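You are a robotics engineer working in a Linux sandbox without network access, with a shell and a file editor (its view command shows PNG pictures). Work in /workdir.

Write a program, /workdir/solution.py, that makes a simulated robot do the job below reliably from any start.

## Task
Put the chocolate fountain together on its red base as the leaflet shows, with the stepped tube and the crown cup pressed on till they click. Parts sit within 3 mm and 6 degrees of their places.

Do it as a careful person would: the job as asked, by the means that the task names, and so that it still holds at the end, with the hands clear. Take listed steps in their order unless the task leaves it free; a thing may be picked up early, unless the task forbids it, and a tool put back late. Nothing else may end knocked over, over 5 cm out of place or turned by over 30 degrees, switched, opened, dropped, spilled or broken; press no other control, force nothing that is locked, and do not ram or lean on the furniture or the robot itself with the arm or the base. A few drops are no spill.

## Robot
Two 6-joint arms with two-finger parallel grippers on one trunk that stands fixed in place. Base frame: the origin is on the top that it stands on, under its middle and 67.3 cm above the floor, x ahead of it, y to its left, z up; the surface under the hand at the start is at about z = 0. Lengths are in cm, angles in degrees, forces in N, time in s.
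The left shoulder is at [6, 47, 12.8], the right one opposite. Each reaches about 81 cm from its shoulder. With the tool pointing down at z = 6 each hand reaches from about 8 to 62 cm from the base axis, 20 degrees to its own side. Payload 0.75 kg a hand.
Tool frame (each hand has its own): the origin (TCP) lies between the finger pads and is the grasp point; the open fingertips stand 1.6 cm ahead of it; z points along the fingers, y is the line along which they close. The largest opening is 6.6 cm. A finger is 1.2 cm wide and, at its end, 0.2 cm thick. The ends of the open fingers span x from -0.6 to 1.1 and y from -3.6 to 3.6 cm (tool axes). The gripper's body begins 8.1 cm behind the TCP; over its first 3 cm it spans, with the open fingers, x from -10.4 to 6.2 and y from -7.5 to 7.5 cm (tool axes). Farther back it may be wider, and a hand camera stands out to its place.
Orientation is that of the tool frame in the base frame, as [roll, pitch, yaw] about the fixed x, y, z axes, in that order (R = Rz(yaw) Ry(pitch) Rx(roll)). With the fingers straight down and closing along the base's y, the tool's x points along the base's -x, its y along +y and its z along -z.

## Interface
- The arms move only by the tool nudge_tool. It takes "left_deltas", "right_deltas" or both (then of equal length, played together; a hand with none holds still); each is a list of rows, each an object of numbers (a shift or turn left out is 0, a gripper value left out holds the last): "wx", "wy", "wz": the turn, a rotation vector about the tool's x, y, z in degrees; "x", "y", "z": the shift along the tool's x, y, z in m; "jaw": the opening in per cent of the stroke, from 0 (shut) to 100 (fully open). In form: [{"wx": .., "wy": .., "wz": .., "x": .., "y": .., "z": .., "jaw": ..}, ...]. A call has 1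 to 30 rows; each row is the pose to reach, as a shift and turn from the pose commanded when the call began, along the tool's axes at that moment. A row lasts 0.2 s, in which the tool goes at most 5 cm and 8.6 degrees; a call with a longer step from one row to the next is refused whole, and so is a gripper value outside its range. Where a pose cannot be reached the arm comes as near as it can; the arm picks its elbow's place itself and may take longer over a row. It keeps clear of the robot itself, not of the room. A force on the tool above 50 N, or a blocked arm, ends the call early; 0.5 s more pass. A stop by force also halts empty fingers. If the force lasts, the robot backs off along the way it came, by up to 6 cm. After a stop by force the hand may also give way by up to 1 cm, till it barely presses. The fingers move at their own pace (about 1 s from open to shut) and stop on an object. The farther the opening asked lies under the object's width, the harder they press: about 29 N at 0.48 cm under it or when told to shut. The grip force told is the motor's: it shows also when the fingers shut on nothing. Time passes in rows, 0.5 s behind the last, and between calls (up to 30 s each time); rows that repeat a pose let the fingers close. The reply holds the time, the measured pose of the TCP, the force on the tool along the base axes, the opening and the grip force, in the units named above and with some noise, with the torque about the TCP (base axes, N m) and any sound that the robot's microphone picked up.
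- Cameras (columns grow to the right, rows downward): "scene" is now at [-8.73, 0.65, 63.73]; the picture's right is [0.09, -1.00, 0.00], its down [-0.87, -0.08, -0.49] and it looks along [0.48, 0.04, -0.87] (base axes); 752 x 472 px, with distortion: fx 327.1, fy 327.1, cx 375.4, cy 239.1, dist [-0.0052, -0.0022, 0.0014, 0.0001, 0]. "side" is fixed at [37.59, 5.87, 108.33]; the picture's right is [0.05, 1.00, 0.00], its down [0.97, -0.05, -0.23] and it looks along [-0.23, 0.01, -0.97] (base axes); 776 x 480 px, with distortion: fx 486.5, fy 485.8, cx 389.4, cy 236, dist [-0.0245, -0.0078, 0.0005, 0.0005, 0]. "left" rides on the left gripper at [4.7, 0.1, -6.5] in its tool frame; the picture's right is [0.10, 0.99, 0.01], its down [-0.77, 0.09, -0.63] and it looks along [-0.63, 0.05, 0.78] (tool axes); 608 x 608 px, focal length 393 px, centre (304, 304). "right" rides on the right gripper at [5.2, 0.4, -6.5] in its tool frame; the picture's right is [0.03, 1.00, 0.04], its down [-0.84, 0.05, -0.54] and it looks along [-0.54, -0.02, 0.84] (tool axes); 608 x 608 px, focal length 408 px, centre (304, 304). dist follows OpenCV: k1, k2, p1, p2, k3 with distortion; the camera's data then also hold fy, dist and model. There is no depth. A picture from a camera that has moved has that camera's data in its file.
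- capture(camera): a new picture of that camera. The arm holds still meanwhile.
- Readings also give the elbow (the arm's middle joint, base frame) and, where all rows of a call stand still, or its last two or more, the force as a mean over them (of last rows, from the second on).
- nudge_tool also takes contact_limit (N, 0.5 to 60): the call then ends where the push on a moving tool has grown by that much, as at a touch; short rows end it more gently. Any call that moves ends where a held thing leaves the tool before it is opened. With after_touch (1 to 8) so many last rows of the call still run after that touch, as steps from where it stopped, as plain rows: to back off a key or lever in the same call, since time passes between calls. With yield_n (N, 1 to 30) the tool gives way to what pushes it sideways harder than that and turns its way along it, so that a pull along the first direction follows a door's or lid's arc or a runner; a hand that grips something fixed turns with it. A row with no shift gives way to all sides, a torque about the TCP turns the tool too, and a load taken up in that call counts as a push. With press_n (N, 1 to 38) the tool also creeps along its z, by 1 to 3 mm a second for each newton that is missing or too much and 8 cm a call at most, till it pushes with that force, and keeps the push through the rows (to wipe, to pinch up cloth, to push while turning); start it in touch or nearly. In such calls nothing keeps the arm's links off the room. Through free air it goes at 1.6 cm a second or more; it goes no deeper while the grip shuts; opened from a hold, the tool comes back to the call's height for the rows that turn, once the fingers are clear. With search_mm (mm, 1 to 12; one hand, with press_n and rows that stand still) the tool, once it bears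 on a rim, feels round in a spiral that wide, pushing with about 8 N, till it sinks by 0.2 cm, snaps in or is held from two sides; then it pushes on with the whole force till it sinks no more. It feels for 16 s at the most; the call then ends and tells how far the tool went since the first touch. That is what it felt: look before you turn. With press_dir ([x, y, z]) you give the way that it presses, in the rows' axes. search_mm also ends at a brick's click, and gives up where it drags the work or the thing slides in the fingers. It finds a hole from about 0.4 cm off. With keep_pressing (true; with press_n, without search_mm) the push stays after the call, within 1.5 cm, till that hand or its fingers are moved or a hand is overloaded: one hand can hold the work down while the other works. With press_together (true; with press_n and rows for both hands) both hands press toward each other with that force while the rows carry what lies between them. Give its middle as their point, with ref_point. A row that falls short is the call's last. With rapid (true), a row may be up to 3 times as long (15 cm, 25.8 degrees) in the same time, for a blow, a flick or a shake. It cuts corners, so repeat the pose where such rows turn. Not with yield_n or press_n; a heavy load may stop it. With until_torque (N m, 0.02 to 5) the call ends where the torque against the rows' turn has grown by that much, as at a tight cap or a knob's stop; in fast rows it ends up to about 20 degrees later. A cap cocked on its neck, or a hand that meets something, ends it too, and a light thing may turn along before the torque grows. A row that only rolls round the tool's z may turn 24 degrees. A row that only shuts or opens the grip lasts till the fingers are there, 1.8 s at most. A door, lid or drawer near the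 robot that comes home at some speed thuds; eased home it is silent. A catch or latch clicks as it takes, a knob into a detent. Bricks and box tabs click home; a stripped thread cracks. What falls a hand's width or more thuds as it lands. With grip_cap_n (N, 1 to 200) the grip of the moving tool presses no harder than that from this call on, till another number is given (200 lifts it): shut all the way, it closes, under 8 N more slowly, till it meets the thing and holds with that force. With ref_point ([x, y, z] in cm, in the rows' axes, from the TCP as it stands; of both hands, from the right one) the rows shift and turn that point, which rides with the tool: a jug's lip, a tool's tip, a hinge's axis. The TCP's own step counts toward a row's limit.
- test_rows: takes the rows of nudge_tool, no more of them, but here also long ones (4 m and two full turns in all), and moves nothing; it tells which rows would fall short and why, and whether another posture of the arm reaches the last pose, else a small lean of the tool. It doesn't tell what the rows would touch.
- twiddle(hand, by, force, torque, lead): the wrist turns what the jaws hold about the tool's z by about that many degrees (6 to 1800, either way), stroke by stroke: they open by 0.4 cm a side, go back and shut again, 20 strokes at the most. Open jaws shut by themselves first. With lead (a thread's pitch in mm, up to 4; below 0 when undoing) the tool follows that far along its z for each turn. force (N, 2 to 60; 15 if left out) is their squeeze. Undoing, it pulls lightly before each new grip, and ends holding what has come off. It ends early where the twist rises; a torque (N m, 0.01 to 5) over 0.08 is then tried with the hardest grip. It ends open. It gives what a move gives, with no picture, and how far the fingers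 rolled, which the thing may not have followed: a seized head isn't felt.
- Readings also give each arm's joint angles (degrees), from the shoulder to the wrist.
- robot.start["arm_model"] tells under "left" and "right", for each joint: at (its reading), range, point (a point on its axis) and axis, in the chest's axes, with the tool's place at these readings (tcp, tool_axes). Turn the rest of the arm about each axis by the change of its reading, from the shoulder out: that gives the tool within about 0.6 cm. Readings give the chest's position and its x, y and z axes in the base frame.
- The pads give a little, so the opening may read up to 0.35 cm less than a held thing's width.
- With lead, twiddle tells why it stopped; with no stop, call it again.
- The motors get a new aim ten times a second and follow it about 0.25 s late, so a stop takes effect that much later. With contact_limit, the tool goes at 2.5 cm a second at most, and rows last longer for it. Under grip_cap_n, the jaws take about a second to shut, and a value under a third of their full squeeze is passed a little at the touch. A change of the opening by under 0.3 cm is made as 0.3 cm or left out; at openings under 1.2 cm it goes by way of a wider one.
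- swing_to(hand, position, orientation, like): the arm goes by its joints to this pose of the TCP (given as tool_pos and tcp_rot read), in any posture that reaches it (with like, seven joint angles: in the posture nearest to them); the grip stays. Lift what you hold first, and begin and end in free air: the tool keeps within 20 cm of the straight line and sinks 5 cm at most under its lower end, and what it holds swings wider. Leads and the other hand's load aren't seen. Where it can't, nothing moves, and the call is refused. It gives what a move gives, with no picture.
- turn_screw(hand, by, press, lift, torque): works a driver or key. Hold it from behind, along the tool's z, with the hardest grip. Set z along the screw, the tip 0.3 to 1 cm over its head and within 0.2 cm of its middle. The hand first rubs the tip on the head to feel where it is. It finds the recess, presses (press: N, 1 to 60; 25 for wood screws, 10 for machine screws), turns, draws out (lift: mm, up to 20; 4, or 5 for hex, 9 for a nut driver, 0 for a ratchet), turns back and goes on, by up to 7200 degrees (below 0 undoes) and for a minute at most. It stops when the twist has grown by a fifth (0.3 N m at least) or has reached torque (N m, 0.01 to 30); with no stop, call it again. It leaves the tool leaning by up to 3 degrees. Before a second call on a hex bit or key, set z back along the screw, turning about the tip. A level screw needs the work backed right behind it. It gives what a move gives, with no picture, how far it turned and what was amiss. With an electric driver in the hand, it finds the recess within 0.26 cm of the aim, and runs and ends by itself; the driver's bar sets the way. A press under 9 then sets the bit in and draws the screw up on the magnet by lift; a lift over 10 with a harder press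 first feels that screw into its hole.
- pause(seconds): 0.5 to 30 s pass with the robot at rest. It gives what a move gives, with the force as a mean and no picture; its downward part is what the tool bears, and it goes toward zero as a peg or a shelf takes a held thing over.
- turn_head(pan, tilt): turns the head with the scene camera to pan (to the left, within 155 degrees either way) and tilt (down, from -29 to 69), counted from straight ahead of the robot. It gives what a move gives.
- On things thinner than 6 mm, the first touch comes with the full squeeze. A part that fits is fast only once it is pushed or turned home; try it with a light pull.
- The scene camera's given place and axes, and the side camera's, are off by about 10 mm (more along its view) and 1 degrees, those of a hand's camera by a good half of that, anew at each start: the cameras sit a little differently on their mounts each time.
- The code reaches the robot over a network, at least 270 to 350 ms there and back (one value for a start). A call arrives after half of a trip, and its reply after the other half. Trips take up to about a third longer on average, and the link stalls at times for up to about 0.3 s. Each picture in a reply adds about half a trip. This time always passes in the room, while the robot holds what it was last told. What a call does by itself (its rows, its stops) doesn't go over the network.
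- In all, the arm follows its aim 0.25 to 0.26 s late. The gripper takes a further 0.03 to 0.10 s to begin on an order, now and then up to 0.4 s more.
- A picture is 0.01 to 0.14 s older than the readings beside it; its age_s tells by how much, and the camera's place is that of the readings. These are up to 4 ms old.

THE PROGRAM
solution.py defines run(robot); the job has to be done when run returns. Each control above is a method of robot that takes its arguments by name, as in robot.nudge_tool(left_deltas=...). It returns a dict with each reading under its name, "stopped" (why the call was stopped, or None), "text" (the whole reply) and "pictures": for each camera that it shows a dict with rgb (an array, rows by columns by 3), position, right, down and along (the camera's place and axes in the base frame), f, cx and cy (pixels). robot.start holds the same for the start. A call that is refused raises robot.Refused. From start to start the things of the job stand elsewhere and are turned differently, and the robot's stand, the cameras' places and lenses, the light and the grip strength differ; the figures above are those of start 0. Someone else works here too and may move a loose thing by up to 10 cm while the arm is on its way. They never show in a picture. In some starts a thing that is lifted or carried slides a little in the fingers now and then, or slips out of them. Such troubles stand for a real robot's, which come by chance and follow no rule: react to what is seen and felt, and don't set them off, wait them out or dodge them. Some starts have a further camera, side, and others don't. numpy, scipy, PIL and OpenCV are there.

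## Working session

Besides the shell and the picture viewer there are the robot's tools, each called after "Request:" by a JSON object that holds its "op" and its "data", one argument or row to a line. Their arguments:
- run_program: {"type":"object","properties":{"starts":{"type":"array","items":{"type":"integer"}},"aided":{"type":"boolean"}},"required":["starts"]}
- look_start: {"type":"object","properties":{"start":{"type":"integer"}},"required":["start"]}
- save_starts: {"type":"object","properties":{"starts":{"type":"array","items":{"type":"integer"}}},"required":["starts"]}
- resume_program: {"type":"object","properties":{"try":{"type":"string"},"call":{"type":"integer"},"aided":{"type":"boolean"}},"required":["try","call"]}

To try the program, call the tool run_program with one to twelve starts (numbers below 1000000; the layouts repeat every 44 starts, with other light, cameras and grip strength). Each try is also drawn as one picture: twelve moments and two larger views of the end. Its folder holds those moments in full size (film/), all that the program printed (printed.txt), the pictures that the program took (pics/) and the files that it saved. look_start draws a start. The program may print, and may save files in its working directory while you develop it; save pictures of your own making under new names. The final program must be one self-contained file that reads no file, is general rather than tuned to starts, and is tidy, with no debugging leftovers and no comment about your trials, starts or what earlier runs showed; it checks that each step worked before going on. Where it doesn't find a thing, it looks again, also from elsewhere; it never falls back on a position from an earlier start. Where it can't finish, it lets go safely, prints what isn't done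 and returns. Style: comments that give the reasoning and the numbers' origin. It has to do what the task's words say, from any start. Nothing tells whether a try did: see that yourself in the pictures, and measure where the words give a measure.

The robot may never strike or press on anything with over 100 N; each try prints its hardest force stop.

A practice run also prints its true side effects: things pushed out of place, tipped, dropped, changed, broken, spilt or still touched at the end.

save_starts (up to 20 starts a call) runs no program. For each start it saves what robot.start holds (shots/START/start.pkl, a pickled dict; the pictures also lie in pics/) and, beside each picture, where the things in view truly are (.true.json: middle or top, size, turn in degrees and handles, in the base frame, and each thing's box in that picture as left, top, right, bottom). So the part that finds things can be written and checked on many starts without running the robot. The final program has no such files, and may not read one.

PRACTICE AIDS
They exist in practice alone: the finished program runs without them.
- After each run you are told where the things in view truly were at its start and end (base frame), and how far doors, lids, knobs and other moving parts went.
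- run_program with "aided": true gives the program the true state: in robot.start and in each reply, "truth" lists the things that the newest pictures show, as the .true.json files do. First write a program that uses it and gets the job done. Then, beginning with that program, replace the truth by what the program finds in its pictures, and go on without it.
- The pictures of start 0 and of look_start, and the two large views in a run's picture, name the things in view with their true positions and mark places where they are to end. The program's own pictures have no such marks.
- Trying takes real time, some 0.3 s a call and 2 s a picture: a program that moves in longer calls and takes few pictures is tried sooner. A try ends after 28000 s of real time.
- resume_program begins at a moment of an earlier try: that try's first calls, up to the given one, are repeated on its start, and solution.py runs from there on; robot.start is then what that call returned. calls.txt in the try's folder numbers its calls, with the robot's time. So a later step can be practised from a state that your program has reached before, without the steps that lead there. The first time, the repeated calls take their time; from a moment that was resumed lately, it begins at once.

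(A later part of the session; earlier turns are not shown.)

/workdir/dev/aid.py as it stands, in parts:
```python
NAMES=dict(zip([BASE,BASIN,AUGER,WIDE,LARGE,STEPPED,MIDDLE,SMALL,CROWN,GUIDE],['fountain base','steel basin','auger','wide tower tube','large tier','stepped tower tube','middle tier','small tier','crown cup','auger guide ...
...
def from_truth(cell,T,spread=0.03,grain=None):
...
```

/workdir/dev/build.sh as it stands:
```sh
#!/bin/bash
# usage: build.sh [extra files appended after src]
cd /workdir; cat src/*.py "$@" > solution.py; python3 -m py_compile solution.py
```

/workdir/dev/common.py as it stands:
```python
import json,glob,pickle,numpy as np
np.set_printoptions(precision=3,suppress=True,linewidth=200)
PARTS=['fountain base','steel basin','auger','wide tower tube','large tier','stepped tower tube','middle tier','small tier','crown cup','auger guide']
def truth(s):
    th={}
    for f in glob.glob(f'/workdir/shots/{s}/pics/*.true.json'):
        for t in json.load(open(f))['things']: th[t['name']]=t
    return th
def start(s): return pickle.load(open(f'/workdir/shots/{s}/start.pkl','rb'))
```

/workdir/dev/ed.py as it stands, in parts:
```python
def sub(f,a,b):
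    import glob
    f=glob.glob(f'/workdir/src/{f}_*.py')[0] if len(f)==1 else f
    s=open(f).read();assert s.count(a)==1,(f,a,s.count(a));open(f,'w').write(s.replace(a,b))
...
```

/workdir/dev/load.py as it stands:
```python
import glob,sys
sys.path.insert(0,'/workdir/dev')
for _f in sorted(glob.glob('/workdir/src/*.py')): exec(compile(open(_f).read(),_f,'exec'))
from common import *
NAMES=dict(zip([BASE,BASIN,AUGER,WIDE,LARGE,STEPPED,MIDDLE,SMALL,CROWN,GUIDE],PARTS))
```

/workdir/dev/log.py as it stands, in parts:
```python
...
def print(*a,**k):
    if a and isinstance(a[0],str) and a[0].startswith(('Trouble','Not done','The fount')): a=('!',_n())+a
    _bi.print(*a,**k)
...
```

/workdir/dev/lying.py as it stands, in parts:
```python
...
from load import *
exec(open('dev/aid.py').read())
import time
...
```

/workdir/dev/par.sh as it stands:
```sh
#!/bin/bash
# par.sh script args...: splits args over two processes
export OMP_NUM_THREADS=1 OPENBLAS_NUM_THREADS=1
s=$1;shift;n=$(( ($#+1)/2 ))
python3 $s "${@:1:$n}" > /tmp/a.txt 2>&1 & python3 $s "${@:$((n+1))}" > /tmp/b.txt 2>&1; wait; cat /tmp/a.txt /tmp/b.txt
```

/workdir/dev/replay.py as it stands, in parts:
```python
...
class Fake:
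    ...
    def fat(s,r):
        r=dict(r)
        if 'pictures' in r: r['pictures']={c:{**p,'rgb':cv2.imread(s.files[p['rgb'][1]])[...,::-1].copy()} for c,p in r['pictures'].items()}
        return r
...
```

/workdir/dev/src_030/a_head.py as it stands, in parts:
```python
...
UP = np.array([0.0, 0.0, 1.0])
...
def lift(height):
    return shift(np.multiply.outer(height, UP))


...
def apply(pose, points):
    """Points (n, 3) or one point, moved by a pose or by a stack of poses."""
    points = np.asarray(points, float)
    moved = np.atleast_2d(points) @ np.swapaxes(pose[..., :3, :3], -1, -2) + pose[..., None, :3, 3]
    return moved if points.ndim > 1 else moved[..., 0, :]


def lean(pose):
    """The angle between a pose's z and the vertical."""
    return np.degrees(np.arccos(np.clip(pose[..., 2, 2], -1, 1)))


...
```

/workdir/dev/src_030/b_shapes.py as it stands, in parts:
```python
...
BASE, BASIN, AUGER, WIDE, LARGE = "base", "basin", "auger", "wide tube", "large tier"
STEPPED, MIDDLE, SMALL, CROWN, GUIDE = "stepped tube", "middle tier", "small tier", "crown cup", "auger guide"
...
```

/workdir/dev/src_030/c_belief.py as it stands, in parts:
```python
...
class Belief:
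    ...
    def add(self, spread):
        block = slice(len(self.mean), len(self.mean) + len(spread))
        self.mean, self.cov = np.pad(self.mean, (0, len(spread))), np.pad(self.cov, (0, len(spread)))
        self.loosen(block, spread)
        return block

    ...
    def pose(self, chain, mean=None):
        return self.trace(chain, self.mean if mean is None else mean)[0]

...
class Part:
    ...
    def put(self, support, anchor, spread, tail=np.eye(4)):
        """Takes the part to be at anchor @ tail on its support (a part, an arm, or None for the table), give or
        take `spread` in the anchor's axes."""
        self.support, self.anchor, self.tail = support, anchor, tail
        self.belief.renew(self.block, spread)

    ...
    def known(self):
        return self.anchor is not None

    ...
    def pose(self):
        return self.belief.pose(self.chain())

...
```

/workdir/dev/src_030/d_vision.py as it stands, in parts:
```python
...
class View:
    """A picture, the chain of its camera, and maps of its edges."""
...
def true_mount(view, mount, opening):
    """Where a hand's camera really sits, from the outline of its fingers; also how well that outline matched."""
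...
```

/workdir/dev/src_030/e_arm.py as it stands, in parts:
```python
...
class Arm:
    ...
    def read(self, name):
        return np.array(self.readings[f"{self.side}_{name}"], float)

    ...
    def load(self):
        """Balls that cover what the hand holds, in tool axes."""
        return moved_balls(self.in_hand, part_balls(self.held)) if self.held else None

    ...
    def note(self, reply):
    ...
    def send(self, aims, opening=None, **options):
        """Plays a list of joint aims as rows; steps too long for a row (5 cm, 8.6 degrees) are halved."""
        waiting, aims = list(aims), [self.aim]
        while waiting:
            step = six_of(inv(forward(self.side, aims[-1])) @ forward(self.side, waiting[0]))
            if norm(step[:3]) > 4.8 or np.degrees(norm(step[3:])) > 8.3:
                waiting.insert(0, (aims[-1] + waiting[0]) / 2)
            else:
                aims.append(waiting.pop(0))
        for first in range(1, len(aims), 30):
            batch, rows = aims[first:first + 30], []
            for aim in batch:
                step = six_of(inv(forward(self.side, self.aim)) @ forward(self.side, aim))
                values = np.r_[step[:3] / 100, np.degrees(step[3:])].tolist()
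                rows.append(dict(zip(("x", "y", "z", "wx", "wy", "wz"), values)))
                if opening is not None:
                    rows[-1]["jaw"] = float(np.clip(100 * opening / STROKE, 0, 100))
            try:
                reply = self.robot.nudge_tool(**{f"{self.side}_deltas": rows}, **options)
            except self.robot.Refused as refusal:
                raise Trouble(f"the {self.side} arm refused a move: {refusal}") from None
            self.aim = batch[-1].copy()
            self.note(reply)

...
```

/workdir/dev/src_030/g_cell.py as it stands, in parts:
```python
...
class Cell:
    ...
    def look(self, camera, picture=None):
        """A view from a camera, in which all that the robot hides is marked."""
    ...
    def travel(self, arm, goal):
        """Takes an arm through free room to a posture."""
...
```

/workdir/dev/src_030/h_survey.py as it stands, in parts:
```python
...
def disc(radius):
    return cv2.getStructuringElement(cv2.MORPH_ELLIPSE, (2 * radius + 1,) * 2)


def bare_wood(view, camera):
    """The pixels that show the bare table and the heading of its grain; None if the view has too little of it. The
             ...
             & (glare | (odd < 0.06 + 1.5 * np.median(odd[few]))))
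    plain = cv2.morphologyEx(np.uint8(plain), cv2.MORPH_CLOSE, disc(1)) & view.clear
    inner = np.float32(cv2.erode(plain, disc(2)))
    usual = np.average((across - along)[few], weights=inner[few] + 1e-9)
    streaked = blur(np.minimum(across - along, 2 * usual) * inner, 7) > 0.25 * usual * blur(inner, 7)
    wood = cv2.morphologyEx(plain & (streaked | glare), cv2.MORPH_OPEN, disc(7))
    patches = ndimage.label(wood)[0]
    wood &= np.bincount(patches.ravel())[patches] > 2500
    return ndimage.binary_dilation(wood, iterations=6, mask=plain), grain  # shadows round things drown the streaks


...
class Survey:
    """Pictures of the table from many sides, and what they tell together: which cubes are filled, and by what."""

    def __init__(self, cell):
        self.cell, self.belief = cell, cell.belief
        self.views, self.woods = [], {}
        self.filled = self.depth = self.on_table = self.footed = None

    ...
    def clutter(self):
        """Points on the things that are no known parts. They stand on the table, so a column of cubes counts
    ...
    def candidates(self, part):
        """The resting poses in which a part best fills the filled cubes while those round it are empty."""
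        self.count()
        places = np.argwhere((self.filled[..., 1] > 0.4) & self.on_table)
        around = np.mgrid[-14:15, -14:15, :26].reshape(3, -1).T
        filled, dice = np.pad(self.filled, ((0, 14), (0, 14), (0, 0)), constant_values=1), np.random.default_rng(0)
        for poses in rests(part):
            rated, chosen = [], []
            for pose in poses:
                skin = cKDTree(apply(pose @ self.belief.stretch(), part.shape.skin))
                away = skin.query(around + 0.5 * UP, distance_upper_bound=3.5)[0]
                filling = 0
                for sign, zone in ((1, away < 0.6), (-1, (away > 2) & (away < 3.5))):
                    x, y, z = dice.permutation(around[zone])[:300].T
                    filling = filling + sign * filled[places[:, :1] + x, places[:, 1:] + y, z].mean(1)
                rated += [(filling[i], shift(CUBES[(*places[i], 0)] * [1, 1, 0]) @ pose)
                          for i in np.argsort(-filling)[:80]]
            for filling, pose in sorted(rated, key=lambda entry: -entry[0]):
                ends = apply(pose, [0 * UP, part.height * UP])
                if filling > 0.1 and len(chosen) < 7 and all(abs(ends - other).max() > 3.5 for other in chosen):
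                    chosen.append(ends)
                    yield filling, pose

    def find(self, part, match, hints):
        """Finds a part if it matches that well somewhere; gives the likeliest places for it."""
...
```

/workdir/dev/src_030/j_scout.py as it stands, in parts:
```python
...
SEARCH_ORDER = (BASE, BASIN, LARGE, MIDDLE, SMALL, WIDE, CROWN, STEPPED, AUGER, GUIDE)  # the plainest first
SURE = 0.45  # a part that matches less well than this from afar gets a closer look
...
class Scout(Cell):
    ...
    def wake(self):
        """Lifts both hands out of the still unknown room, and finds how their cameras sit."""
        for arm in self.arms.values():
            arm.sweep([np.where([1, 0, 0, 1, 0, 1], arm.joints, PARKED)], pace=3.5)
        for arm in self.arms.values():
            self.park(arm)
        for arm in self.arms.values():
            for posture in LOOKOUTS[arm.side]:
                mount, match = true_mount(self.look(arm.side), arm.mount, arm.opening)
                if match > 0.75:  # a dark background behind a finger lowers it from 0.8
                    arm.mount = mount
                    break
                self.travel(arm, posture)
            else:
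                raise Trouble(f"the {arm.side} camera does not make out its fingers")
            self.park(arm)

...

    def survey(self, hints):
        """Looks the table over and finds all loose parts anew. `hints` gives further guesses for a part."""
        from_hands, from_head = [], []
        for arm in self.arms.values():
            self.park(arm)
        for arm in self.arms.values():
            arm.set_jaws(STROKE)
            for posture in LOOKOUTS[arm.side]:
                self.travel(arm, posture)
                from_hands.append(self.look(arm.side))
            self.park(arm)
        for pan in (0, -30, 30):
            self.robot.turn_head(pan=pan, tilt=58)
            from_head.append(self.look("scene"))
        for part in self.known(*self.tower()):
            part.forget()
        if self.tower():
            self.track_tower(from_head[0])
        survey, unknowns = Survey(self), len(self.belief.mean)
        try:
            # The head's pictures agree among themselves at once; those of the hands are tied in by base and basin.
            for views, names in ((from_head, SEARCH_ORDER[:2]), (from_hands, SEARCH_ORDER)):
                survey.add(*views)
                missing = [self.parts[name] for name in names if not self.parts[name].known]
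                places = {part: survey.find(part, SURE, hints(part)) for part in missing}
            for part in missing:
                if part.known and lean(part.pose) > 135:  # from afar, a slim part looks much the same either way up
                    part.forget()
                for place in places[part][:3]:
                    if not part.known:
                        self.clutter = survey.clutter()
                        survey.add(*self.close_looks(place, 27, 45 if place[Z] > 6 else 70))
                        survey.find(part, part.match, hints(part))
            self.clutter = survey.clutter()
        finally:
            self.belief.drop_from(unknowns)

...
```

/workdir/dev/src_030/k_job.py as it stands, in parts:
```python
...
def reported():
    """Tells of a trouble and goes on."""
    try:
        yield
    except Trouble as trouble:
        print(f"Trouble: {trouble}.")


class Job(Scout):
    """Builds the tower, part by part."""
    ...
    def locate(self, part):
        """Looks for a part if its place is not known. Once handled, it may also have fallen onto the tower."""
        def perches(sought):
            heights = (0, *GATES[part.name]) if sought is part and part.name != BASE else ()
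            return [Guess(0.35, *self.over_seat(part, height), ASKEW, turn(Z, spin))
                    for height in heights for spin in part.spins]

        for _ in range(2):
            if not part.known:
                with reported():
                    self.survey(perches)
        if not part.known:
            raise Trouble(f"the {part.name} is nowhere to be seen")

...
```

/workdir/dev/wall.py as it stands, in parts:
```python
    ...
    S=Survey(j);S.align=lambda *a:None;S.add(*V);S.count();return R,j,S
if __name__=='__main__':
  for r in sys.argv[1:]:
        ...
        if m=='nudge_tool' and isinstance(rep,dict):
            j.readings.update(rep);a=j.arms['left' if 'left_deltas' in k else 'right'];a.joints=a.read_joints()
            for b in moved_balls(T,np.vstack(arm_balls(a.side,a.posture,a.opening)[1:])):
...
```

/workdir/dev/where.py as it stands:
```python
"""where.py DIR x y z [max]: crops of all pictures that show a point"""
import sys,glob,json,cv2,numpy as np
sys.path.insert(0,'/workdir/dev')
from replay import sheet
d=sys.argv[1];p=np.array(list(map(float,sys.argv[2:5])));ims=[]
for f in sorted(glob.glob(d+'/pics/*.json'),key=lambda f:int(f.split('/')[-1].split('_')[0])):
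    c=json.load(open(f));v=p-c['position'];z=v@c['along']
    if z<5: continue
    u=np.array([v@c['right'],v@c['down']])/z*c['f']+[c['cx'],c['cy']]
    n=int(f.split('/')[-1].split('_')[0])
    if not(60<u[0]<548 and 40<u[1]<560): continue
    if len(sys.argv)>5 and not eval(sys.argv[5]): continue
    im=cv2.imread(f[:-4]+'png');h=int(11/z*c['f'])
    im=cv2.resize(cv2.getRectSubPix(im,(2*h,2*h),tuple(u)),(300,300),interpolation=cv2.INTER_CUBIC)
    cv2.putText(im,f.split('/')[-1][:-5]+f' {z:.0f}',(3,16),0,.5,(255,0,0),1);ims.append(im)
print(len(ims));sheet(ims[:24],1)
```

```bash
cd /workdir && mkdir -p /tmp/sv && cat > dev/svcache.py <<'E'
"""caches the first survey's views of recorded runs, aligned on the true places"""
from load import *
from replay import Fake,rundir
import os
exec(open('dev/aid.py').read())
for r in sys.argv[1:]:
    d='runs/'+r;s=int(r.split('start')[1]);R=Fake(d);j=Job(R);V=[];first=set();n=0
    for m,k,rep in R.rec[1:]:
        if isinstance(rep,str): continue
        if m=='nudge_tool':
            with suppress(Trouble): j.arms['left' if 'left_deltas' in k else 'right'].note(rep)
        if m=='capture':
            c=k['camera'];p=R.fat(rep)['pictures'][c]
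            if c!='scene' and c not in first:
                a=j.arms[c];mt,q=true_mount(j.look(c,p),a.mount,a.opening)
                if q>.75: a.mount=mt;first.add(c)
                continue
            V.append((c,p,j.look(c,p)));n+=c=='scene'
            if n==3: break
    if len(V)!=17: print(r,'views',len(V));continue
    S=Survey(j);T=truth(s%44);out=[]
    for views,names in (([v for c,p,v in V if c=='scene'],SEARCH_ORDER[:2]),([v for c,p,v in V if c!='scene'],SEARCH_ORDER)):
        S.add(*views)
        for nme in names:
            p=j.parts[nme]
            if not p.known: S.find(p,SURE,[])
    for nme,p in j.parts.items():
        t=T.get(NAMES[nme])
        if not p.known: out.append('no '+nme)
        elif t and norm(apply(p.pose,UP*p.height/2)-t['centre'])>2.5: out.append('WRONG '+nme)
    pickle.dump(dict(start={**R.start},mean=j.belief.mean,cov=j.belief.cov,views=[(c,p,v.chain,v.range) for c,p,v in V],parts={k:(p.anchor,p.tail) for k,p in j.parts.items()}),open(f'/tmp/sv/{r}.pkl','wb'))
    print(r,out,flush=True)
E
R=$(ls runs/*/calls.pkl | cut -d/ -f2 | awk -F_start '$1>=18{a[$2]=$0}END{for(k in a)print a[k]}' | sort); echo $R | wc -w; dev/par.sh dev/svcache.py $R
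```

```text
76
Still running in the background as job /tmp/bash_jobs.1000/6b692892b308 (pid 13083).
```

```bash
cd /workdir; for i in $(seq 56); do [ -f /tmp/bash_jobs.1000/6b692892b308/rc ] && break; sleep 10; done; md5sum solution.py; ls /tmp/sv | wc -l; cat /tmp/a.txt /tmp/b.txt | grep -v '\[\]'
```

```text
31b35572fa715d52f5e5d04c7e7d8dce  solution.py
70
018_start15 views 15
018_start20 views 15
018_start22 views 15
018_start23 views 15
018_start24 views 15
018_start6 views 15
020_start5 ['no auger', 'no stepped tube']
021_start0 ['no auger']
021_start12 ['no auger', 'no stepped tube']
021_start2 ['no auger']
021_start28 ['no auger']
021_start35 ['no stepped tube']
021_start7 ['no auger']
021_start8 ['no auger', 'no stepped tube']
022_start1 ['no auger']
022_start11 ['no auger', 'no stepped tube']
022_start3 ['no auger', 'no stepped tube']
022_start38 ['no auger', 'no stepped tube', 'no middle tier']
022_start4 ['no auger']
022_start42 ['no auger', 'no stepped tube', 'no crown cup']
022_start46 ['no auger']
022_start9 ['no auger']
023_start137 ['no auger', 'no stepped tube']
023_start138 ['no auger']
023_start142 ['no auger']
023_start145 ['no auger', 'no stepped tube']
023_start146 ['no auger']
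023_start147 ['no auger']
023_start152 ['no auger', 'no stepped tube']
023_start153 ['no auger', 'no stepped tube']
023_start43 ['no auger']
024_start155 ['no auger']
024_start156 ['no stepped tube']
024_start158 ['no auger', 'no stepped tube']
024_start159 ['no auger', 'no stepped tube']
024_start161 ['no auger', 'no stepped tube']
024_start162 ['no auger', 'no stepped tube']
024_start163 ['no auger', 'no stepped tube']
024_start164 ['no auger', 'no stepped tube']
024_start165 ['no auger']
024_start166 ['no auger']
024_start168 ['no auger', 'no stepped tube']
025_start154 ['no auger', 'no stepped tube']
025_start171 ['no auger']
025_start172 ['no auger', 'no stepped tube']
025_start173 ['no stepped tube']
025_start176 ['no auger']
025_start185 ['no auger']
025_start188 ['no stepped tube']
025_start209 ['no auger', 'no stepped tube']
026_start220 ['no auger', 'no stepped tube']
026_start231 ['no auger']
026_start241 ['no auger', 'no stepped tube']
026_start242 ['no stepped tube']
026_start257 ['no auger']
026_start259 ['no auger']
027_start148 ['no auger', 'no stepped tube']
027_start169 ['no stepped tube']
027_start187 ['no stepped tube']
027_start222 ['no auger']
027_start250 ['no auger', 'no stepped tube']
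027_start261 ['no auger', 'no stepped tube']
029_start276 ['no stepped tube']
029_start311 ['no auger', 'no stepped tube']
029_start317 ['no auger']
029_start320 ['no auger']
029_start364 ['no auger', 'no stepped tube']
031_start327 ['no auger', 'no stepped tube']
031_start331 ['no auger']
```

```bash
cd /workdir && cat dev/aid.py | head -30; cat > dev/sveval.py <<'E'
"""rank of the right candidate in cached surveys, for variants of the wood mask"""
from load import *
import os,time
exec(open('dev/aid.py').read())
class Bot:
    def __init__(s,st): s.start=st
def cached(r):
    C=pickle.load(open(f'/tmp/sv/{r}.pkl','rb'));j=Job(Bot(C['start']));T=truth(int(r.split('start')[1])%44)
    from_truth(j,T);tp={n:lift(-j.table)@p.pose for n,p in j.parts.items() if p.known}
    j=Job(Bot(C['start']));j.belief.mean,j.belief.cov=C['mean'],C['cov']
    for n,(a,t) in C['parts'].items(): j.parts[n].anchor,j.parts[n].tail=a,t
    S=Survey(j)
    for c,p,ch,rg in C['views']:
        v=View(p,ch);v.range=rg;S.views.append(v)
    return j,S,tp,C
def right(p,P,Q):
    m=UP*p.height/2
    return norm(apply(P,m)-apply(Q,m))<2.5 and P[:3,Z]@Q[:3,Z]>.88
if __name__=='__main__':
  for r in sys.argv[1:]:
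    j,S,tp,C=cached(r);W={v:bare_wood(v,j.belief.pose(v.chain)) for v in S.views};out=[]
    for k in eval(os.environ.get('K','(0,)')):
        S.woods={v:(cv2.morphologyEx(np.uint8(w[0]),cv2.MORPH_OPEN,disc(k))>0,w[1]) for v,w in W.items() if w};out.append('|')
        for n in (STEPPED,AUGER,GUIDE):
            if n not in tp: out.append('      -       ');continue
            for i,m in enumerate(SEARCH_ORDER): j.parts[m].anchor=C['parts'][m][0] if i<SEARCH_ORDER.index(n) else None
            p=j.parts[n];c=[(f,P) for f,P in S.candidates(p) if abs(lean(P)-lean(tp[n]))<20 and abs(P[2,3]-tp[n][2,3])<.8]
            ok=[i for i,(f,P) in enumerate(c) if right(p,P,tp[n])];bad=[f for f,P in c if norm(apply(P,UP*p.height/2)-apply(tp[n],UP*p.height/2))>6]
            out.append((f'#{ok[0]} {c[ok[0]][0]:.2f}' if ok else 'MISSING')+f' /{max(bad,default=0):.2f}')
    print(f'{r:13}',*out,flush=True)
E
K='(0,5)' timeout 575 dev/par.sh dev/sveval.py $(ls /tmp/sv | sed s/.pkl//) | cut -c1-140
```

```text
NAMES=dict(zip([BASE,BASIN,AUGER,WIDE,LARGE,STEPPED,MIDDLE,SMALL,CROWN,GUIDE],['fountain base','steel basin','auger','wide tower tube','large tier','stepped tower tube','middle tier','small tier','crown cup','auger guide']))
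def true_pose(t):
    return shift(t['centre'])@turn(Z,t['yaw'])@turn(Y,t['tilt'])@lift(-t['size'][2]/2)
def from_truth(cell,T,spread=0.03,grain=None):
    b=cell.belief;have=[n for n in NAMES if NAMES[n] in T]
    b.renew(b.size,[.004,.004]);b.renew(b.table,[0,0,.03,0,0,0])
    b.mean[b.size]=sum(T[NAMES[n]]['size'][0] for n in have)/sum(2*SHAPES[n].radius for n in have),sum(T[NAMES[n]]['size'][2] for n in have)/sum(SHAPES[n].height for n in have)
    b.mean[b.table][2]=z=np.mean([T[NAMES[n]]['foot_top_z'][0] for n in have if n not in(AUGER,STEPPED)])
    for n in have: cell.parts[n].put(None,lift(-z)@true_pose(T[NAMES[n]]),[spread,spread,.03,.003,.003,.03 if n==AUGER else 0])
    pts=[]
    for n,t in T.items():
        if n not in NAMES.values() and n!='drying peg':
            g=np.stack(np.meshgrid(*[np.linspace(-d/2,d/2,int(d/1.5)+2) for d in t['size']]),-1).reshape(-1,3)
            pts.append(apply(shift(t['centre'])@turn(Z,t['yaw']),g))
    if grain is not None:
        far=max(apply(turn(Z,-grain),p.skin)[:,0].max() for p in cell.known())
        solid=(apply(turn(Z,-grain),CUBES)[...,0]>far+SILL_GAP)&(CUBES[...,2]<SILL_HEIGHT)
        pts.append(CUBES[solid&~ndimage.binary_erosion(solid)]+z*UP)
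    if pts: cell.clutter=np.vstack(pts)
020_start5    | #0 0.55 /0.55 #0 0.40 /0.36 #0 0.75 /0.62 | #1 0.61 /0.56 #0 0.47 /0.37 #0 0.75 /0.61
021_start0    | #0 0.69 /0.58 #1 0.42 /0.44 #0 0.77 /0.47 | #0 0.70 /0.58 #0 0.49 /0.47 #0 0.78 /0.46
021_start12   | #0 0.70 /0.63 #1 0.33 /0.35 #0 0.77 /0.63 | #0 0.71 /0.63 #0 0.38 /0.35 #0 0.77 /0.63
021_start18   | #0 0.71 /0.58 #0 0.50 /0.32 #0 0.56 /0.55 | #0 0.71 /0.58 #0 0.53 /0.32 #1 0.55 /0.58
021_start2    | #2 0.58 /0.62 #0 0.38 /0.34 #0 0.81 /0.48 | #1 0.59 /0.62 #0 0.43 /0.34 #0 0.81 /0.48
021_start28   | #1 0.69 /0.60 #2 0.38 /0.49 #0 0.79 /0.50 | #0 0.70 /0.59 #1 0.43 /0.49 #0 0.79 /0.50
021_start35   | #0 0.67 /0.58 #0 0.50 /0.35 #0 0.83 /0.59 | #0 0.67 /0.58 #0 0.53 /0.35 #0 0.84 /0.59
021_start7    | #4 0.49 /0.54 #0 0.42 /0.30 #0 0.80 /0.50 | #3 0.52 /0.55 #0 0.48 /0.31 #0 0.80 /0.48
021_start8    | #1 0.64 /0.57 #0 0.47 /0.34 #0 0.70 /0.55 | #1 0.65 /0.56 #0 0.50 /0.34 #0 0.70 /0.54
022_start1    | #0 0.60 /0.55 #0 0.33 /0.26 #0 0.74 /0.54 | #1 0.64 /0.55 #0 0.39 /0.27 #0 0.74 /0.52
022_start11   | #0 0.69 /0.64 #0 0.40 /0.37 #0 0.73 /0.58 | #0 0.70 /0.63 #0 0.46 /0.36 #0 0.74 /0.57
022_start25   | #0 0.70 /0.58 #0 0.44 /0.25 #0 0.84 /0.61 | #0 0.71 /0.58 #0 0.49 /0.27 #0 0.84 /0.60
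022_start3    | #0 0.72 /0.60 #0 0.52 /0.42 #0 0.73 /0.59 | #0 0.72 /0.61 #0 0.56 /0.42 #0 0.73 /0.58
022_start38   | #0 0.71 /0.60 #0 0.40 /0.38 #0 0.80 /0.63 | #0 0.72 /0.59 #0 0.44 /0.38 #0 0.79 /0.62
022_start4    | #0 0.68 /0.59 #0 0.43 /0.38 #0 0.81 /0.49 | #0 0.72 /0.60 #0 0.48 /0.37 #0 0.80 /0.49
022_start42   | #0 0.66 /0.60 #1 0.37 /0.39 #0 0.82 /0.62 | #0 0.67 /0.61 #0 0.44 /0.39 #0 0.82 /0.62
022_start46   | #2 0.52 /0.54 #0 0.31 /0.31 #0 0.82 /0.39 | #1 0.52 /0.53 #0 0.34 /0.31 #0 0.82 /0.40
022_start9    | #0 0.58 /0.57 #0 0.37 /0.31 #0 0.72 /0.44 | #0 0.58 /0.54 #0 0.43 /0.31 #0 0.72 /0.41
023_start137  | #2 0.55 /0.59 #4 0.26 /0.34 #0 0.78 /0.58 | #2 0.59 /0.60 #2 0.33 /0.35 #0 0.78 /0.63
023_start138  | #2 0.58 /0.59 #1 0.38 /0.45 #0 0.76 /0.57 | #2 0.59 /0.59 #0 0.45 /0.45 #0 0.75 /0.57
023_start142  | #0 0.65 /0.54 #1 0.36 /0.40 #0 0.77 /0.44 | #0 0.67 /0.53 #0 0.43 /0.40 #0 0.78 /0.42
023_start145  | #1 0.64 /0.58 #0 0.45 /0.34 #0 0.79 /0.66 | #1 0.65 /0.59 #0 0.51 /0.36 #0 0.79 /0.65
023_start146  | #1 0.61 /0.61 #1 0.40 /0.45 #0 0.82 /0.46 | #0 0.65 /0.60 #0 0.44 /0.42 #0 0.82 /0.46
023_start147  | #2 0.54 /0.59 #0 0.47 /0.37 #0 0.79 /0.49 | #2 0.57 /0.59 #0 0.51 /0.37 #0 0.79 /0.46
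023_start149  | #0 0.69 /0.59 #0 0.55 /0.26 #0 0.80 /0.62 | #0 0.70 /0.59 #0 0.58 /0.27 #0 0.81 /0.61
023_start151  | #3 0.58 /0.59 #0 0.42 /0.33 #0 0.75 /0.66 | #0 0.59 /0.59 #0 0.46 /0.33 #0 0.75 /0.65
023_start152  | #1 0.69 /0.56 #1 0.43 /0.43 #0 0.77 /0.60 | #1 0.70 /0.55 #0 0.48 /0.44 #0 0.77 /0.60
023_start153  | #1 0.71 /0.60 #0 0.38 /0.31 #0 0.76 /0.61 | #1 0.72 /0.60 #0 0.43 /0.32 #0 0.76 /0.64
023_start43   | #0 0.71 /0.64 #0 0.45 /0.38 #0 0.76 /0.48 | #0 0.71 /0.63 #0 0.51 /0.38 #0 0.77 /0.46
024_start155  | #0 0.64 /0.56 #1 0.36 /0.50 #0 0.76 /0.46 | #0 0.64 /0.56 #1 0.43 /0.48 #0 0.76 /0.50
024_start156  | #1 0.71 /0.58 #2 0.31 /0.34 MISSING /0.62 | #1 0.72 /0.57 #0 0.35 /0.34 #6 0.40 /0.62
024_start158  | #0 0.68 /0.62 #1 0.38 /0.44 #0 0.76 /0.54 | #0 0.69 /0.61 #1 0.43 /0.45 #0 0.76 /0.52
024_start159  | #1 0.62 /0.63 #0 0.43 /0.32 #0 0.80 /0.71 | #0 0.68 /0.62 #0 0.49 /0.32 #0 0.82 /0.70
024_start161  | #0 0.72 /0.60 #0 0.44 /0.36 #0 0.79 /0.58 | #0 0.73 /0.61 #0 0.47 /0.36 #0 0.80 /0.59
024_start162  | #1 0.64 /0.61 #1 0.34 /0.43 #0 0.78 /0.62 | #1 0.70 /0.62 #0 0.44 /0.43 #0 0.80 /0.62
024_start163  | #1 0.62 /0.55 #0 0.41 /0.39 #0 0.80 /0.49 | #1 0.63 /0.57 #0 0.49 /0.38 #0 0.81 /0.50
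024_start164  | #0 0.62 /0.59 #1 0.44 /0.48 #0 0.73 /0.63 | #0 0.66 /0.58 #1 0.48 /0.50 #0 0.73 /0.64
024_start165  | #1 0.71 /0.62 #0 0.38 /0.32 #0 0.74 /0.53 | #1 0.72 /0.63 #0 0.48 /0.30 #0 0.74 /0.52
024_start166  | #0 0.68 /0.55 #0 0.47 /0.39 #0 0.76 /0.45 | #0 0.70 /0.54 #0 0.51 /0.39 #0 0.79 /0.46
024_start168  | #1 0.68 /0.61 #0 0.41 /0.41 #0 0.73 /0.54 | #0 0.70 /0.60 #0 0.46 /0.41 #0 0.73 /0.54
025_start154  | #4 0.50 /0.55 #1 0.36 /0.38 #0 0.76 /0.56 | #4 0.53 /0.55 #1 0.37 /0.38 #0 0.77 /0.62
025_start171  | #3 0.49 /0.52 #2 0.42 /0.46 #0 0.82 /0.53 | #2 0.49 /0.51 #2 0.42 /0.46 #0 0.83 /0.51
025_start172  | #1 0.67 /0.61 #5 0.34 /0.50 #0 0.81 /0.60 | #1 0.69 /0.60 #1 0.42 /0.48 #0 0.81 /0.62
025_start173  | #0 0.74 /0.59 #0 0.40 /0.26 #0 0.68 /0.62 | #0 0.75 /0.58 #0 0.48 /0.27 #0 0.66 /0.62
025_start176  | #0 0.71 /0.58 #0 0.43 /0.38 #0 0.74 /0.53 | #0 0.71 /0.58 #0 0.48 /0.38 #0 0.73 /0.51
025_start185  | #3 0.55 /0.56 #0 0.42 /0.37 #0 0.78 /0.46 | #0 0.56 /0.55 #0 0.49 /0.37 #0 0.77 /0.44
025_start188  | #1 0.69 /0.61 #3 0.27 /0.39 #0 0.81 /0.66 | #1 0.71 /0.62 #2 0.36 /0.39 #0 0.81 /0.66
025_start209  | #1 0.69 /0.60 #0 0.40 /0.32 #0 0.78 /0.65 | #1 0.73 /0.61 #0 0.47 /0.32 #0 0.80 /0.65
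026_start220  | #0 0.71 /0.57 #0 0.47 /0.40 #0 0.76 /0.56 | #0 0.72 /0.57 #0 0.55 /0.40 #0 0.76 /0.57
026_start231  | #0 0.70 /0.62 #1 0.41 /0.45 #0 0.79 /0.52 | #0 0.71 /0.62 #1 0.47 /0.49 #0 0.78 /0.52
026_start241  | #1 0.71 /0.59 #0 0.29 /0.28 #0 0.80 /0.59 | #1 0.71 /0.58 #0 0.33 /0.29 #0 0.80 /0.59
026_start242  | #0 0.61 /0.56 #0 0.40 /0.33 #0 0.74 /0.67 | #0 0.63 /0.54 #0 0.42 /0.33 #0 0.74 /0.67
026_start245  | #1 0.69 /0.61 #0 0.45 /0.28 #0 0.81 /0.58 | #1 0.69 /0.60 #0 0.48 /0.28 #0 0.82 /0.59
026_start257  | #0 0.71 /0.57 #0 0.45 /0.43 #0 0.77 /0.49 | #0 0.71 /0.56 #0 0.52 /0.42 #0 0.76 /0.46
026_start259  | #0 0.58 /0.49 MISSING /0.47 #0 0.81 /0.50 | #0 0.58 /0.50 #2 0.30 /0.47 #0 0.84 /0.51
027_start148  | #0 0.61 /0.54 #1 0.37 /0.40 #0 0.76 /0.61 | #0 0.63 /0.54 #1 0.39 /0.40 #0 0.75 /0.58
027_start169  | #0 0.68 /0.53 #0 0.47 /0.40 #0 0.77 /0.60 | #0 0.70 /0.53 #0 0.52 /0.39 #0 0.74 /0.60
027_start187  | #0 0.71 /0.61 #0 0.45 /0.43 #0 0.78 /0.62 | #0 0.73 /0.60 #0 0.49 /0.43 #0 0.77 /0.62
027_start222  | #2 0.55 /0.60 #0 0.43 /0.36 #0 0.80 /0.45 | #1 0.58 /0.59 #0 0.47 /0.35 #0 0.80 /0.46
027_start250  | #1 0.70 /0.63 #0 0.47 /0.39 #0 0.74 /0.63 | #1 0.72 /0.62 #0 0.54 /0.40 #0 0.78 /0.64
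027_start261  | #0 0.71 /0.56 #0 0.50 /0.26 #0 0.71 /0.62 | #0 0.73 /0.55 #0 0.54 /0.27 #0 0.70 /0.60
029_start276  | #0 0.67 /0.60 #0 0.40 /0.40 #0 0.80 /0.62 | #0 0.69 /0.61 #0 0.44 /0.41 #0 0.79 /0.63
029_start311  | #0 0.71 /0.58 #0 0.44 /0.43 #0 0.75 /0.57 | #0 0.71 /0.59 #0 0.51 /0.44 #0 0.76 /0.57
029_start312  | #1 0.69 /0.62 #0 0.45 /0.42 #0 0.79 /0.61 | #1 0.71 /0.63 #0 0.52 /0.41 #0 0.80 /0.59
029_start317  | #2 0.52 /0.55 #1 0.31 /0.40 #0 0.78 /0.44 | #0 0.55 /0.54 #1 0.36 /0.40 #0 0.78 /0.44
029_start320  | #0 0.67 /0.61 #1 0.32 /0.53 #0 0.76 /0.52 | #0 0.69 /0.61 #1 0.42 /0.53 #0 0.76 /0.51
029_start364  | #0 0.68 /0.60 #3 0.30 /0.39 #0 0.80 /0.72 | #0 0.69 /0.61 #2 0.37 /0.37 #0 0.80 /0.71
031_start325  | #0 0.69 /0.62 #0 0.45 /0.25 #0 0.78 /0.61 | #0 0.69 /0.61 #0 0.52 /0.26 #0 0.78 /0.60
031_start327  | MISSING /0.62 #1 0.33 /0.36 #0 0.74 /0.70 | #4 0.52 /0.62 #0 0.39 /0.37 #0 0.74 /0.71
031_start331  | #0 0.63 /0.56 #2 0.38 /0.48 #0 0.74 /0.60 | #0 0.64 /0.55 #1 0.44 /0.46 #0 0.73 /0.62
```

```bash
cd /workdir && cat dev/ed.py; for s in 325 331; do grep -n turn_head runs/030_start$s/calls.txt | tr '\n' ' '; ls runs/030_start$s/pics | grep scene.png | tr '\n' ' '; echo; done
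python dev/where.py runs/030_start325 67.9 -16.7 1.8 '"scene" in f or z<24' && cp v/m.png /tmp/m1.png; python dev/where.py runs/030_start331 58.1 -9.7 1.3 '"scene" in f or z<24' && python - <<'E'
import cv2,numpy as np
a,b=cv2.imread('/tmp/m1.png'),cv2.imread('v/m.png')
cv2.imwrite('v/m.png',cv2.resize(np.vstack([a[:600],b[:600]]),None,fx=.7,fy=.7,interpolation=cv2.INTER_AREA))
E
```

```text
def sub(f,a,b):
    import glob
    f=glob.glob(f'/workdir/src/{f}_*.py')[0] if len(f)==1 else f
    s=open(f).read();assert s.count(a)==1,(f,a,s.count(a));open(f,'w').write(s.replace(a,b))
def between(f,a,b,new):
    import glob
    f=glob.glob(f'/workdir/src/{f}_*.py')[0] if len(f)==1 else f
    s=open(f).read();assert s.count(a)==1,(f,a,s.count(a));i=s.index(a);k=s.index(b,i) if b else len(s);open(f,'w').write(s[:i]+new+s[k:])
43:43 110.7 s turn_head 45:45 112.9 s turn_head 47:47 115.6 s turn_head 358:358 673.8 s turn_head 360:360 676.1 s turn_head 362:362 678.7 s turn_head 000_scene.png 057_scene.png 059_scene.png 061_scene.png 399_scene.png 401_scene.png 403_scene.png 
43:43 106.7 s turn_head 45:45 108.9 s turn_head 47:47 111.5 s turn_head 341:341 677.7 s turn_head 343:343 679.9 s turn_head 345:345 682.5 s turn_head 000_scene.png 057_scene.png 059_scene.png 061_scene.png 380_scene.png 382_scene.png 384_scene.png 
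11
11
```

View /workdir/v/m.png

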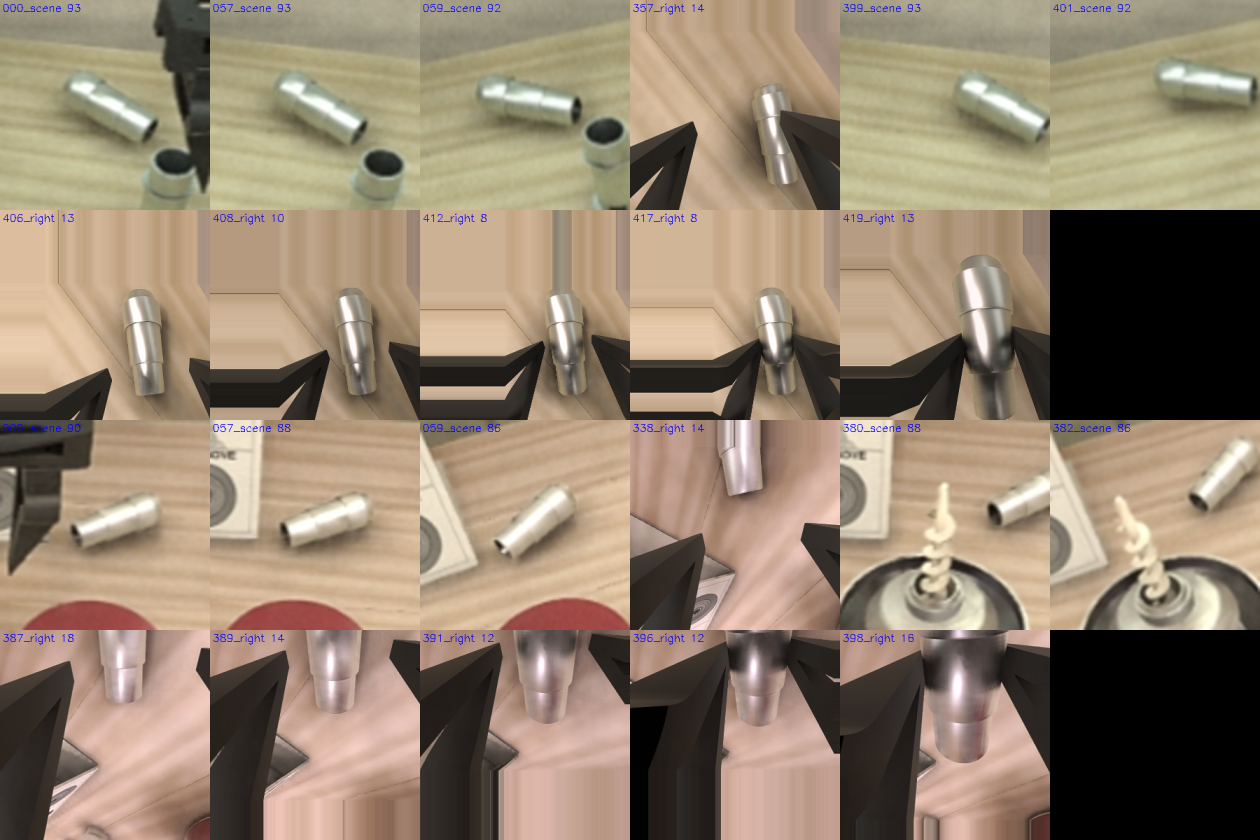

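```bash
cd /workdir && cat > dev/svclutter.py <<'E'
from sveval import *
for r in sys.argv[1:]:
    j,S,tp,C=cached(r);W={v:bare_wood(v,j.belief.pose(v.chain)) for v in S.views};out=[]
    for n,p in j.parts.items():
        if not p.known and n in tp: p.put(None,tp[n],np.zeros(6))
    near=cKDTree(np.vstack([p.skin for p in j.known()]))
    for k in (0,5):
        S.woods={v:(cv2.morphologyEx(np.uint8(w[0]),cv2.MORPH_OPEN,disc(k))>0,w[1]) for v,w in W.items() if w}
        c=S.clutter();out+=['|',len(c),(near.query(c)[0]<5).sum(),S.on_table.sum()]
    print(f'{r:13}',*out,flush=True)
E
timeout 500 dev/par.sh dev/svclutter.py $(ls /tmp/sv | sed s/.pkl// | awk 'NR%3==0') | cut -c1-140
python - <<'E'
import sys;sys.path.insert(0,'dev')
from ed import *
sub('h','''    return ndimage.binary_dilation(wood, iterations=6, mask=plain), grain  # shadows round things drown the streaks
''','''    wood = ndimage.binary_dilation(wood, iterations=6, mask=plain)  # shadows round things drown the streaks
    return cv2.morphologyEx(np.uint8(wood), cv2.MORPH_OPEN, disc(5)), grain  # thin strips are wood mirrored in steel
''')
sub('h','''    def __init__(self, cell):
        self.cell, self.belief = cell, cell.belief
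''','''    def __init__(self, cell, breadth):
        self.cell, self.belief = cell, cell.belief
        self.breadth = breadth  # how many candidates are tried for each way in which a part can rest
''')
sub('h','''                if filling > 0.1 and len(chosen) < 7 and all(abs(ends - other).max() > 3.5 for other in chosen):
''','''                if filling < 0.1 or len(chosen) == self.breadth:
                    break
                if all(abs(ends - other).max() > 3.5 for other in chosen):
''')
sub('h','''                ends = apply(pose, [0 * UP, part.height * UP])
                if filling < 0.1 or len(chosen) == self.breadth:
                    break
''','''                if filling < 0.1 or len(chosen) == self.breadth:
                    break
                ends = apply(pose, [0 * UP, part.height * UP])
''')
sub('j','''    def survey(self, hints):
        """Looks the table over and finds all loose parts anew. `hints` gives further guesses for a part."""
''','''    def survey(self, hints, effort):
        """Looks the table over and finds all loose parts anew. `hints` gives further guesses for a part. As the
        effort grows from 1, the hands look from other places, and less likely places are tried as well."""
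''')
sub('j','''                self.travel(arm, posture)
                from_hands.append''','''                self.travel(arm, posture * [0.85 ** (effort - 1), 1, 1, 1, 1, 1])
                from_hands.append''')
sub('j','Survey(self), len','Survey(self, breadth=8 * effort), len')
sub('j','places[part][:3]','places[part][:3 * effort]')
sub('k','''        for _ in range(2):
            if not part.known:
                with reported():
                    self.survey(perches)
''','''        for effort in (1, 2, 3):
            if not part.known:
                with reported():
                    self.survey(perches, effort)
''')
E
tail -c 200 src/j_scout.py | cat -A | tail -3; head -3 src/k_job.py | cat -A | cut -c1-60; head -3 src/j_scout.py | cat -A | cut -c1-60
```

```text
021_start12   | 14780 149 11680 | 14836 161 11664
021_start28   | 15810 125 11479 | 15851 133 11479
021_start8    | 15390 195 9324 | 15433 204 9324
022_start25   | 11375 164 10317 | 11393 171 10317
022_start4    | 14407 114 11427 | 14517 115 11416
022_start9    | 15938 178 10391 | 16268 185 10389
023_start142  | 16615 202 11463 | 16664 218 11460
023_start147  | 15455 130 9880 | 15491 134 9878
023_start152  | 15995 159 11551 | 16159 172 11543
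024_start155  | 13986 163 9846 | 14047 166 9839
024_start159  | 17617 183 11269 | 17683 202 11270
024_start163  | 13681 130 9716 | 13717 134 9716
024_start166  | 19258 191 10879 | 19346 203 10857
025_start171  | 19604 181 10806 | 19667 190 10802
025_start176  | 20634 180 10739 | 20679 192 10719
025_start209  | 18429 93 10488 | 18496 93 10487
026_start241  | 18886 214 9941 | 18991 220 9935
026_start257  | 17028 156 10972 | 17121 160 10968
027_start169  | 17322 151 10998 | 17327 161 10994
027_start250  | 20297 158 10713 | 20314 166 10711
029_start311  | 18674 126 11095 | 18692 127 11085
029_start320  | 14126 151 11672 | 14165 159 11664
031_start327  | 15340 154 10219 | 15616 160 10218
t matches:$
            raise Trouble("neither camera gets the base's pin in sight")$
        base.tail = base.tail @ turn(Z, np.degrees(np.angle(sum(matches) @ np.exp(4j * np.radians(headings)))) / 4)$
# ----------------------------------------------------------
$
# Heights of a part's foot over its seat at which it has to 
# ----------------------------------------------------------
$
# Postures from which a hand's camera looks down from about 
```

```bash
cd /workdir && printf '\n\n' >> src/j_scout.py && sed -i 's/Survey(j)/Survey(j,8)/' dev/sveval.py dev/svcache.py && cat > dev/blind.py <<'E'


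_find=Survey.find
Survey.find=lambda s,p,m,h:_find(s,p,2 if p.name==GUIDE else m,h)
def _work(s):
    s.wake();s.locate(s.parts[BASE]);s.locate(s.parts[GUIDE])
Job.work=_work
E
dev/build.sh dev/log.py dev/blind.py dev/harness.py
```

```text
(no output)
```

Request:
{"op": "run_program", "data": {
  "starts": [327,331,156],
  "aided": true
}}

```text
start 327: the program ran to its end; ended at 1412 s after 360 calls; force stops 0; side effects: none; picture: runs/032_start327/film.png
truly, at the start (base frame, cm): fountain base middle [24.4, 1.2, 3.5], turned -90.0 degrees; steel basin middle [12.7, 23.7, 1.1], turned -172.0 degrees; auger middle [56.8, -18.8, 8.6], turned -140.0 degrees; wide tower tube middle [41.2, -12.5, 3.1], turned 52.0 degrees; large tier middle [35.3, 23.8, 0.8], turned -11.0 degrees; middle tier middle [56.0, 3.2, 0.6], turned -16.0 degrees; small tier middle [26.6, -17.9, 0.5], turned -160.0 degrees; auger guide middle [34.1, 39.8, 0.9], turned -117.0 degrees; stepped tower tube middle [44.1, 11.4, 0.9], turned -92.0 degrees; crown cup middle [42.9, 38.5, 0.3], turned -3.0 degrees; drying peg middle [58.2, -18.1, 0.4], turned -63.0 degrees; leaflet middle [56.3, 42.9, 11.0], turned -81.0 degrees; bottle of water middle [62.4, -38.5, 8.5], turned 155.0 degrees
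truly, at the end (base frame, cm): fountain base middle [24.4, 1.2, 3.5], turned -90.0 degrees; steel basin middle [12.7, 23.7, 1.1], turned -172.0 degrees; auger middle [56.8, -18.8, 8.6], turned -140.0 degrees; wide tower tube middle [41.2, -12.5, 3.1], turned 52.0 degrees; large tier middle [35.3, 23.8, 0.8], turned -11.0 degrees; middle tier middle [56.0, 3.2, 0.6], turned -16.0 degrees; small tier middle [26.6, -17.9, 0.5], turned -160.0 degrees; auger guide middle [34.1, 39.8, 0.9], turned -117.0 degrees; stepped tower tube middle [44.1, 11.4, 0.9], turned -92.0 degrees; crown cup middle [42.9, 38.5, 0.3], turned -3.0 degrees; leaflet middle [56.3, 42.9, 11.0], turned -81.0 degrees
! 360 Trouble: the auger guide is nowhere to be seen.
! 360 Not done: basin, auger, wide tube, large tier, stepped tube, middle tier, small tier, crown cup, auger guide.
real 1717 cpu 462

start 331: the program ran to its end; ended at 1320 s after 344 calls; force stops 0; side effects: none; picture: runs/032_start331/film.png
truly, at the start (base frame, cm): fountain base middle [37.0, -5.5, 4.1], turned -100.0 degrees; steel basin middle [18.5, 28.4, 1.7], turned 95.0 degrees; auger middle [32.3, -42.8, 9.3], turned -11.0 degrees; wide tower tube middle [24.7, 6.6, 3.7], turned -18.0 degrees; large tier middle [37.2, 10.9, 1.3], turned -76.0 degrees; middle tier middle [44.4, -27.5, 1.2], turned 174.0 degrees; small tier middle [18.0, -1.2, 1.0], turned -159.0 degrees; auger guide middle [50.8, 22.2, 1.5], turned 70.0 degrees; stepped tower tube middle [58.1, -9.7, 1.3], turned 113.0 degrees; crown cup middle [49.3, 12.5, 0.8], turned -150.0 degrees; bottle of water middle [27.9, -23.9, 9.0], turned -81.0 degrees; drying peg middle [33.5, -44.1, 0.9], turned -133.0 degrees; leaflet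 middle [66.7, 16.8, 11.9], turned -93.0 degrees
truly, at the end (base frame, cm): fountain base middle [37.0, -5.5, 4.1], turned -100.0 degrees; steel basin middle [18.5, 28.4, 1.7], turned 95.0 degrees; auger middle [32.3, -42.8, 9.3], turned -11.0 degrees; wide tower tube middle [24.7, 6.6, 3.7], turned -18.0 degrees; large tier middle [37.2, 10.9, 1.3], turned -76.0 degrees; middle tier middle [44.4, -27.5, 1.2], turned 174.0 degrees; small tier middle [18.0, -1.2, 1.0], turned -159.0 degrees; auger guide middle [50.8, 22.2, 1.5], turned 70.0 degrees; stepped tower tube middle [58.1, -9.7, 1.3], turned 113.0 degrees; crown cup middle [49.3, 12.5, 0.8], turned -150.0 degrees; bottle of water middle [27.9, -23.9, 9.0], turned -81.0 degrees; drying peg middle [33.5, -44.1, 0.9], turned -133.0 degrees
! 344 Trouble: the auger guide is nowhere to be seen.
! 344 Not done: basin, auger, wide tube, large tier, stepped tube, middle tier, small tier, crown cup, auger guide.
real 1615 cpu 440

start 156: the program ran to its end; ended at 1437 s after 367 calls; force stops 0; side effects: none; picture: runs/032_start156/film.png
truly, at the start (base frame, cm): fountain base middle [46.4, -3.8, 4.6], turned 78.0 degrees; steel basin middle [5.7, 23.5, 2.0], turned 74.0 degrees; auger middle [44.4, -31.7, 10.1], turned 134.0 degrees; wide tower tube middle [24.7, 1.6, 4.2], turned -38.0 degrees; large tier middle [38.2, 9.9, 1.6], turned -70.0 degrees; middle tier middle [14.1, -22.9, 1.4], turned -159.0 degrees; small tier middle [30.2, 23.7, 1.3], turned 151.0 degrees; auger guide middle [14.2, 33.8, 1.8], turned -103.0 degrees; stepped tower tube middle [27.8, -10.2, 1.4], turned -173.0 degrees; crown cup middle [37.1, -22.6, 1.1], turned -125.0 degrees; drying peg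 middle [43.9, -32.9, 1.2], turned -106.0 degrees; leaflet middle [52.9, 32.2, 12.8], turned -87.0 degrees; jar of sprinkles middle [31.9, 37.9, 4.6], turned -79.0 degrees; box of waffle mix middle [56.8, -41.6, 9.0], turned -100.0 degrees
truly, at the end (base frame, cm): fountain base middle [46.4, -3.8, 4.6], turned 78.0 degrees; steel basin middle [5.7, 23.5, 2.0], turned 74.0 degrees; auger middle [44.4, -31.7, 10.1], turned 134.0 degrees; wide tower tube middle [24.7, 1.6, 4.2], turned -38.0 degrees; large tier middle [38.2, 9.9, 1.6], turned -70.0 degrees; middle tier middle [14.1, -22.9, 1.4], turned -159.0 degrees; small tier middle [30.2, 23.7, 1.3], turned 151.0 degrees; auger guide middle [14.2, 33.8, 1.8], turned -103.0 degrees; stepped tower tube middle [27.8, -10.2, 1.4], turned -173.0 degrees; crown cup middle [37.1, -22.6, 1.1], turned -125.0 degrees; jar of sprinkles middle [31.9, 37.9, 4.6], turned -79.0 degrees; leaflet middle [52.9, 32.2, 12.8], turned -87.0 degrees; box of waffle mix middle [56.8, -41.6, 9.0], turned -100.0 degrees
! 367 Trouble: the auger guide is nowhere to be seen.
! 367 Not done: basin, auger, wide tube, large tier, stepped tube, middle tier, small tier, crown cup, auger guide.
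real 1679 cpu 371
```

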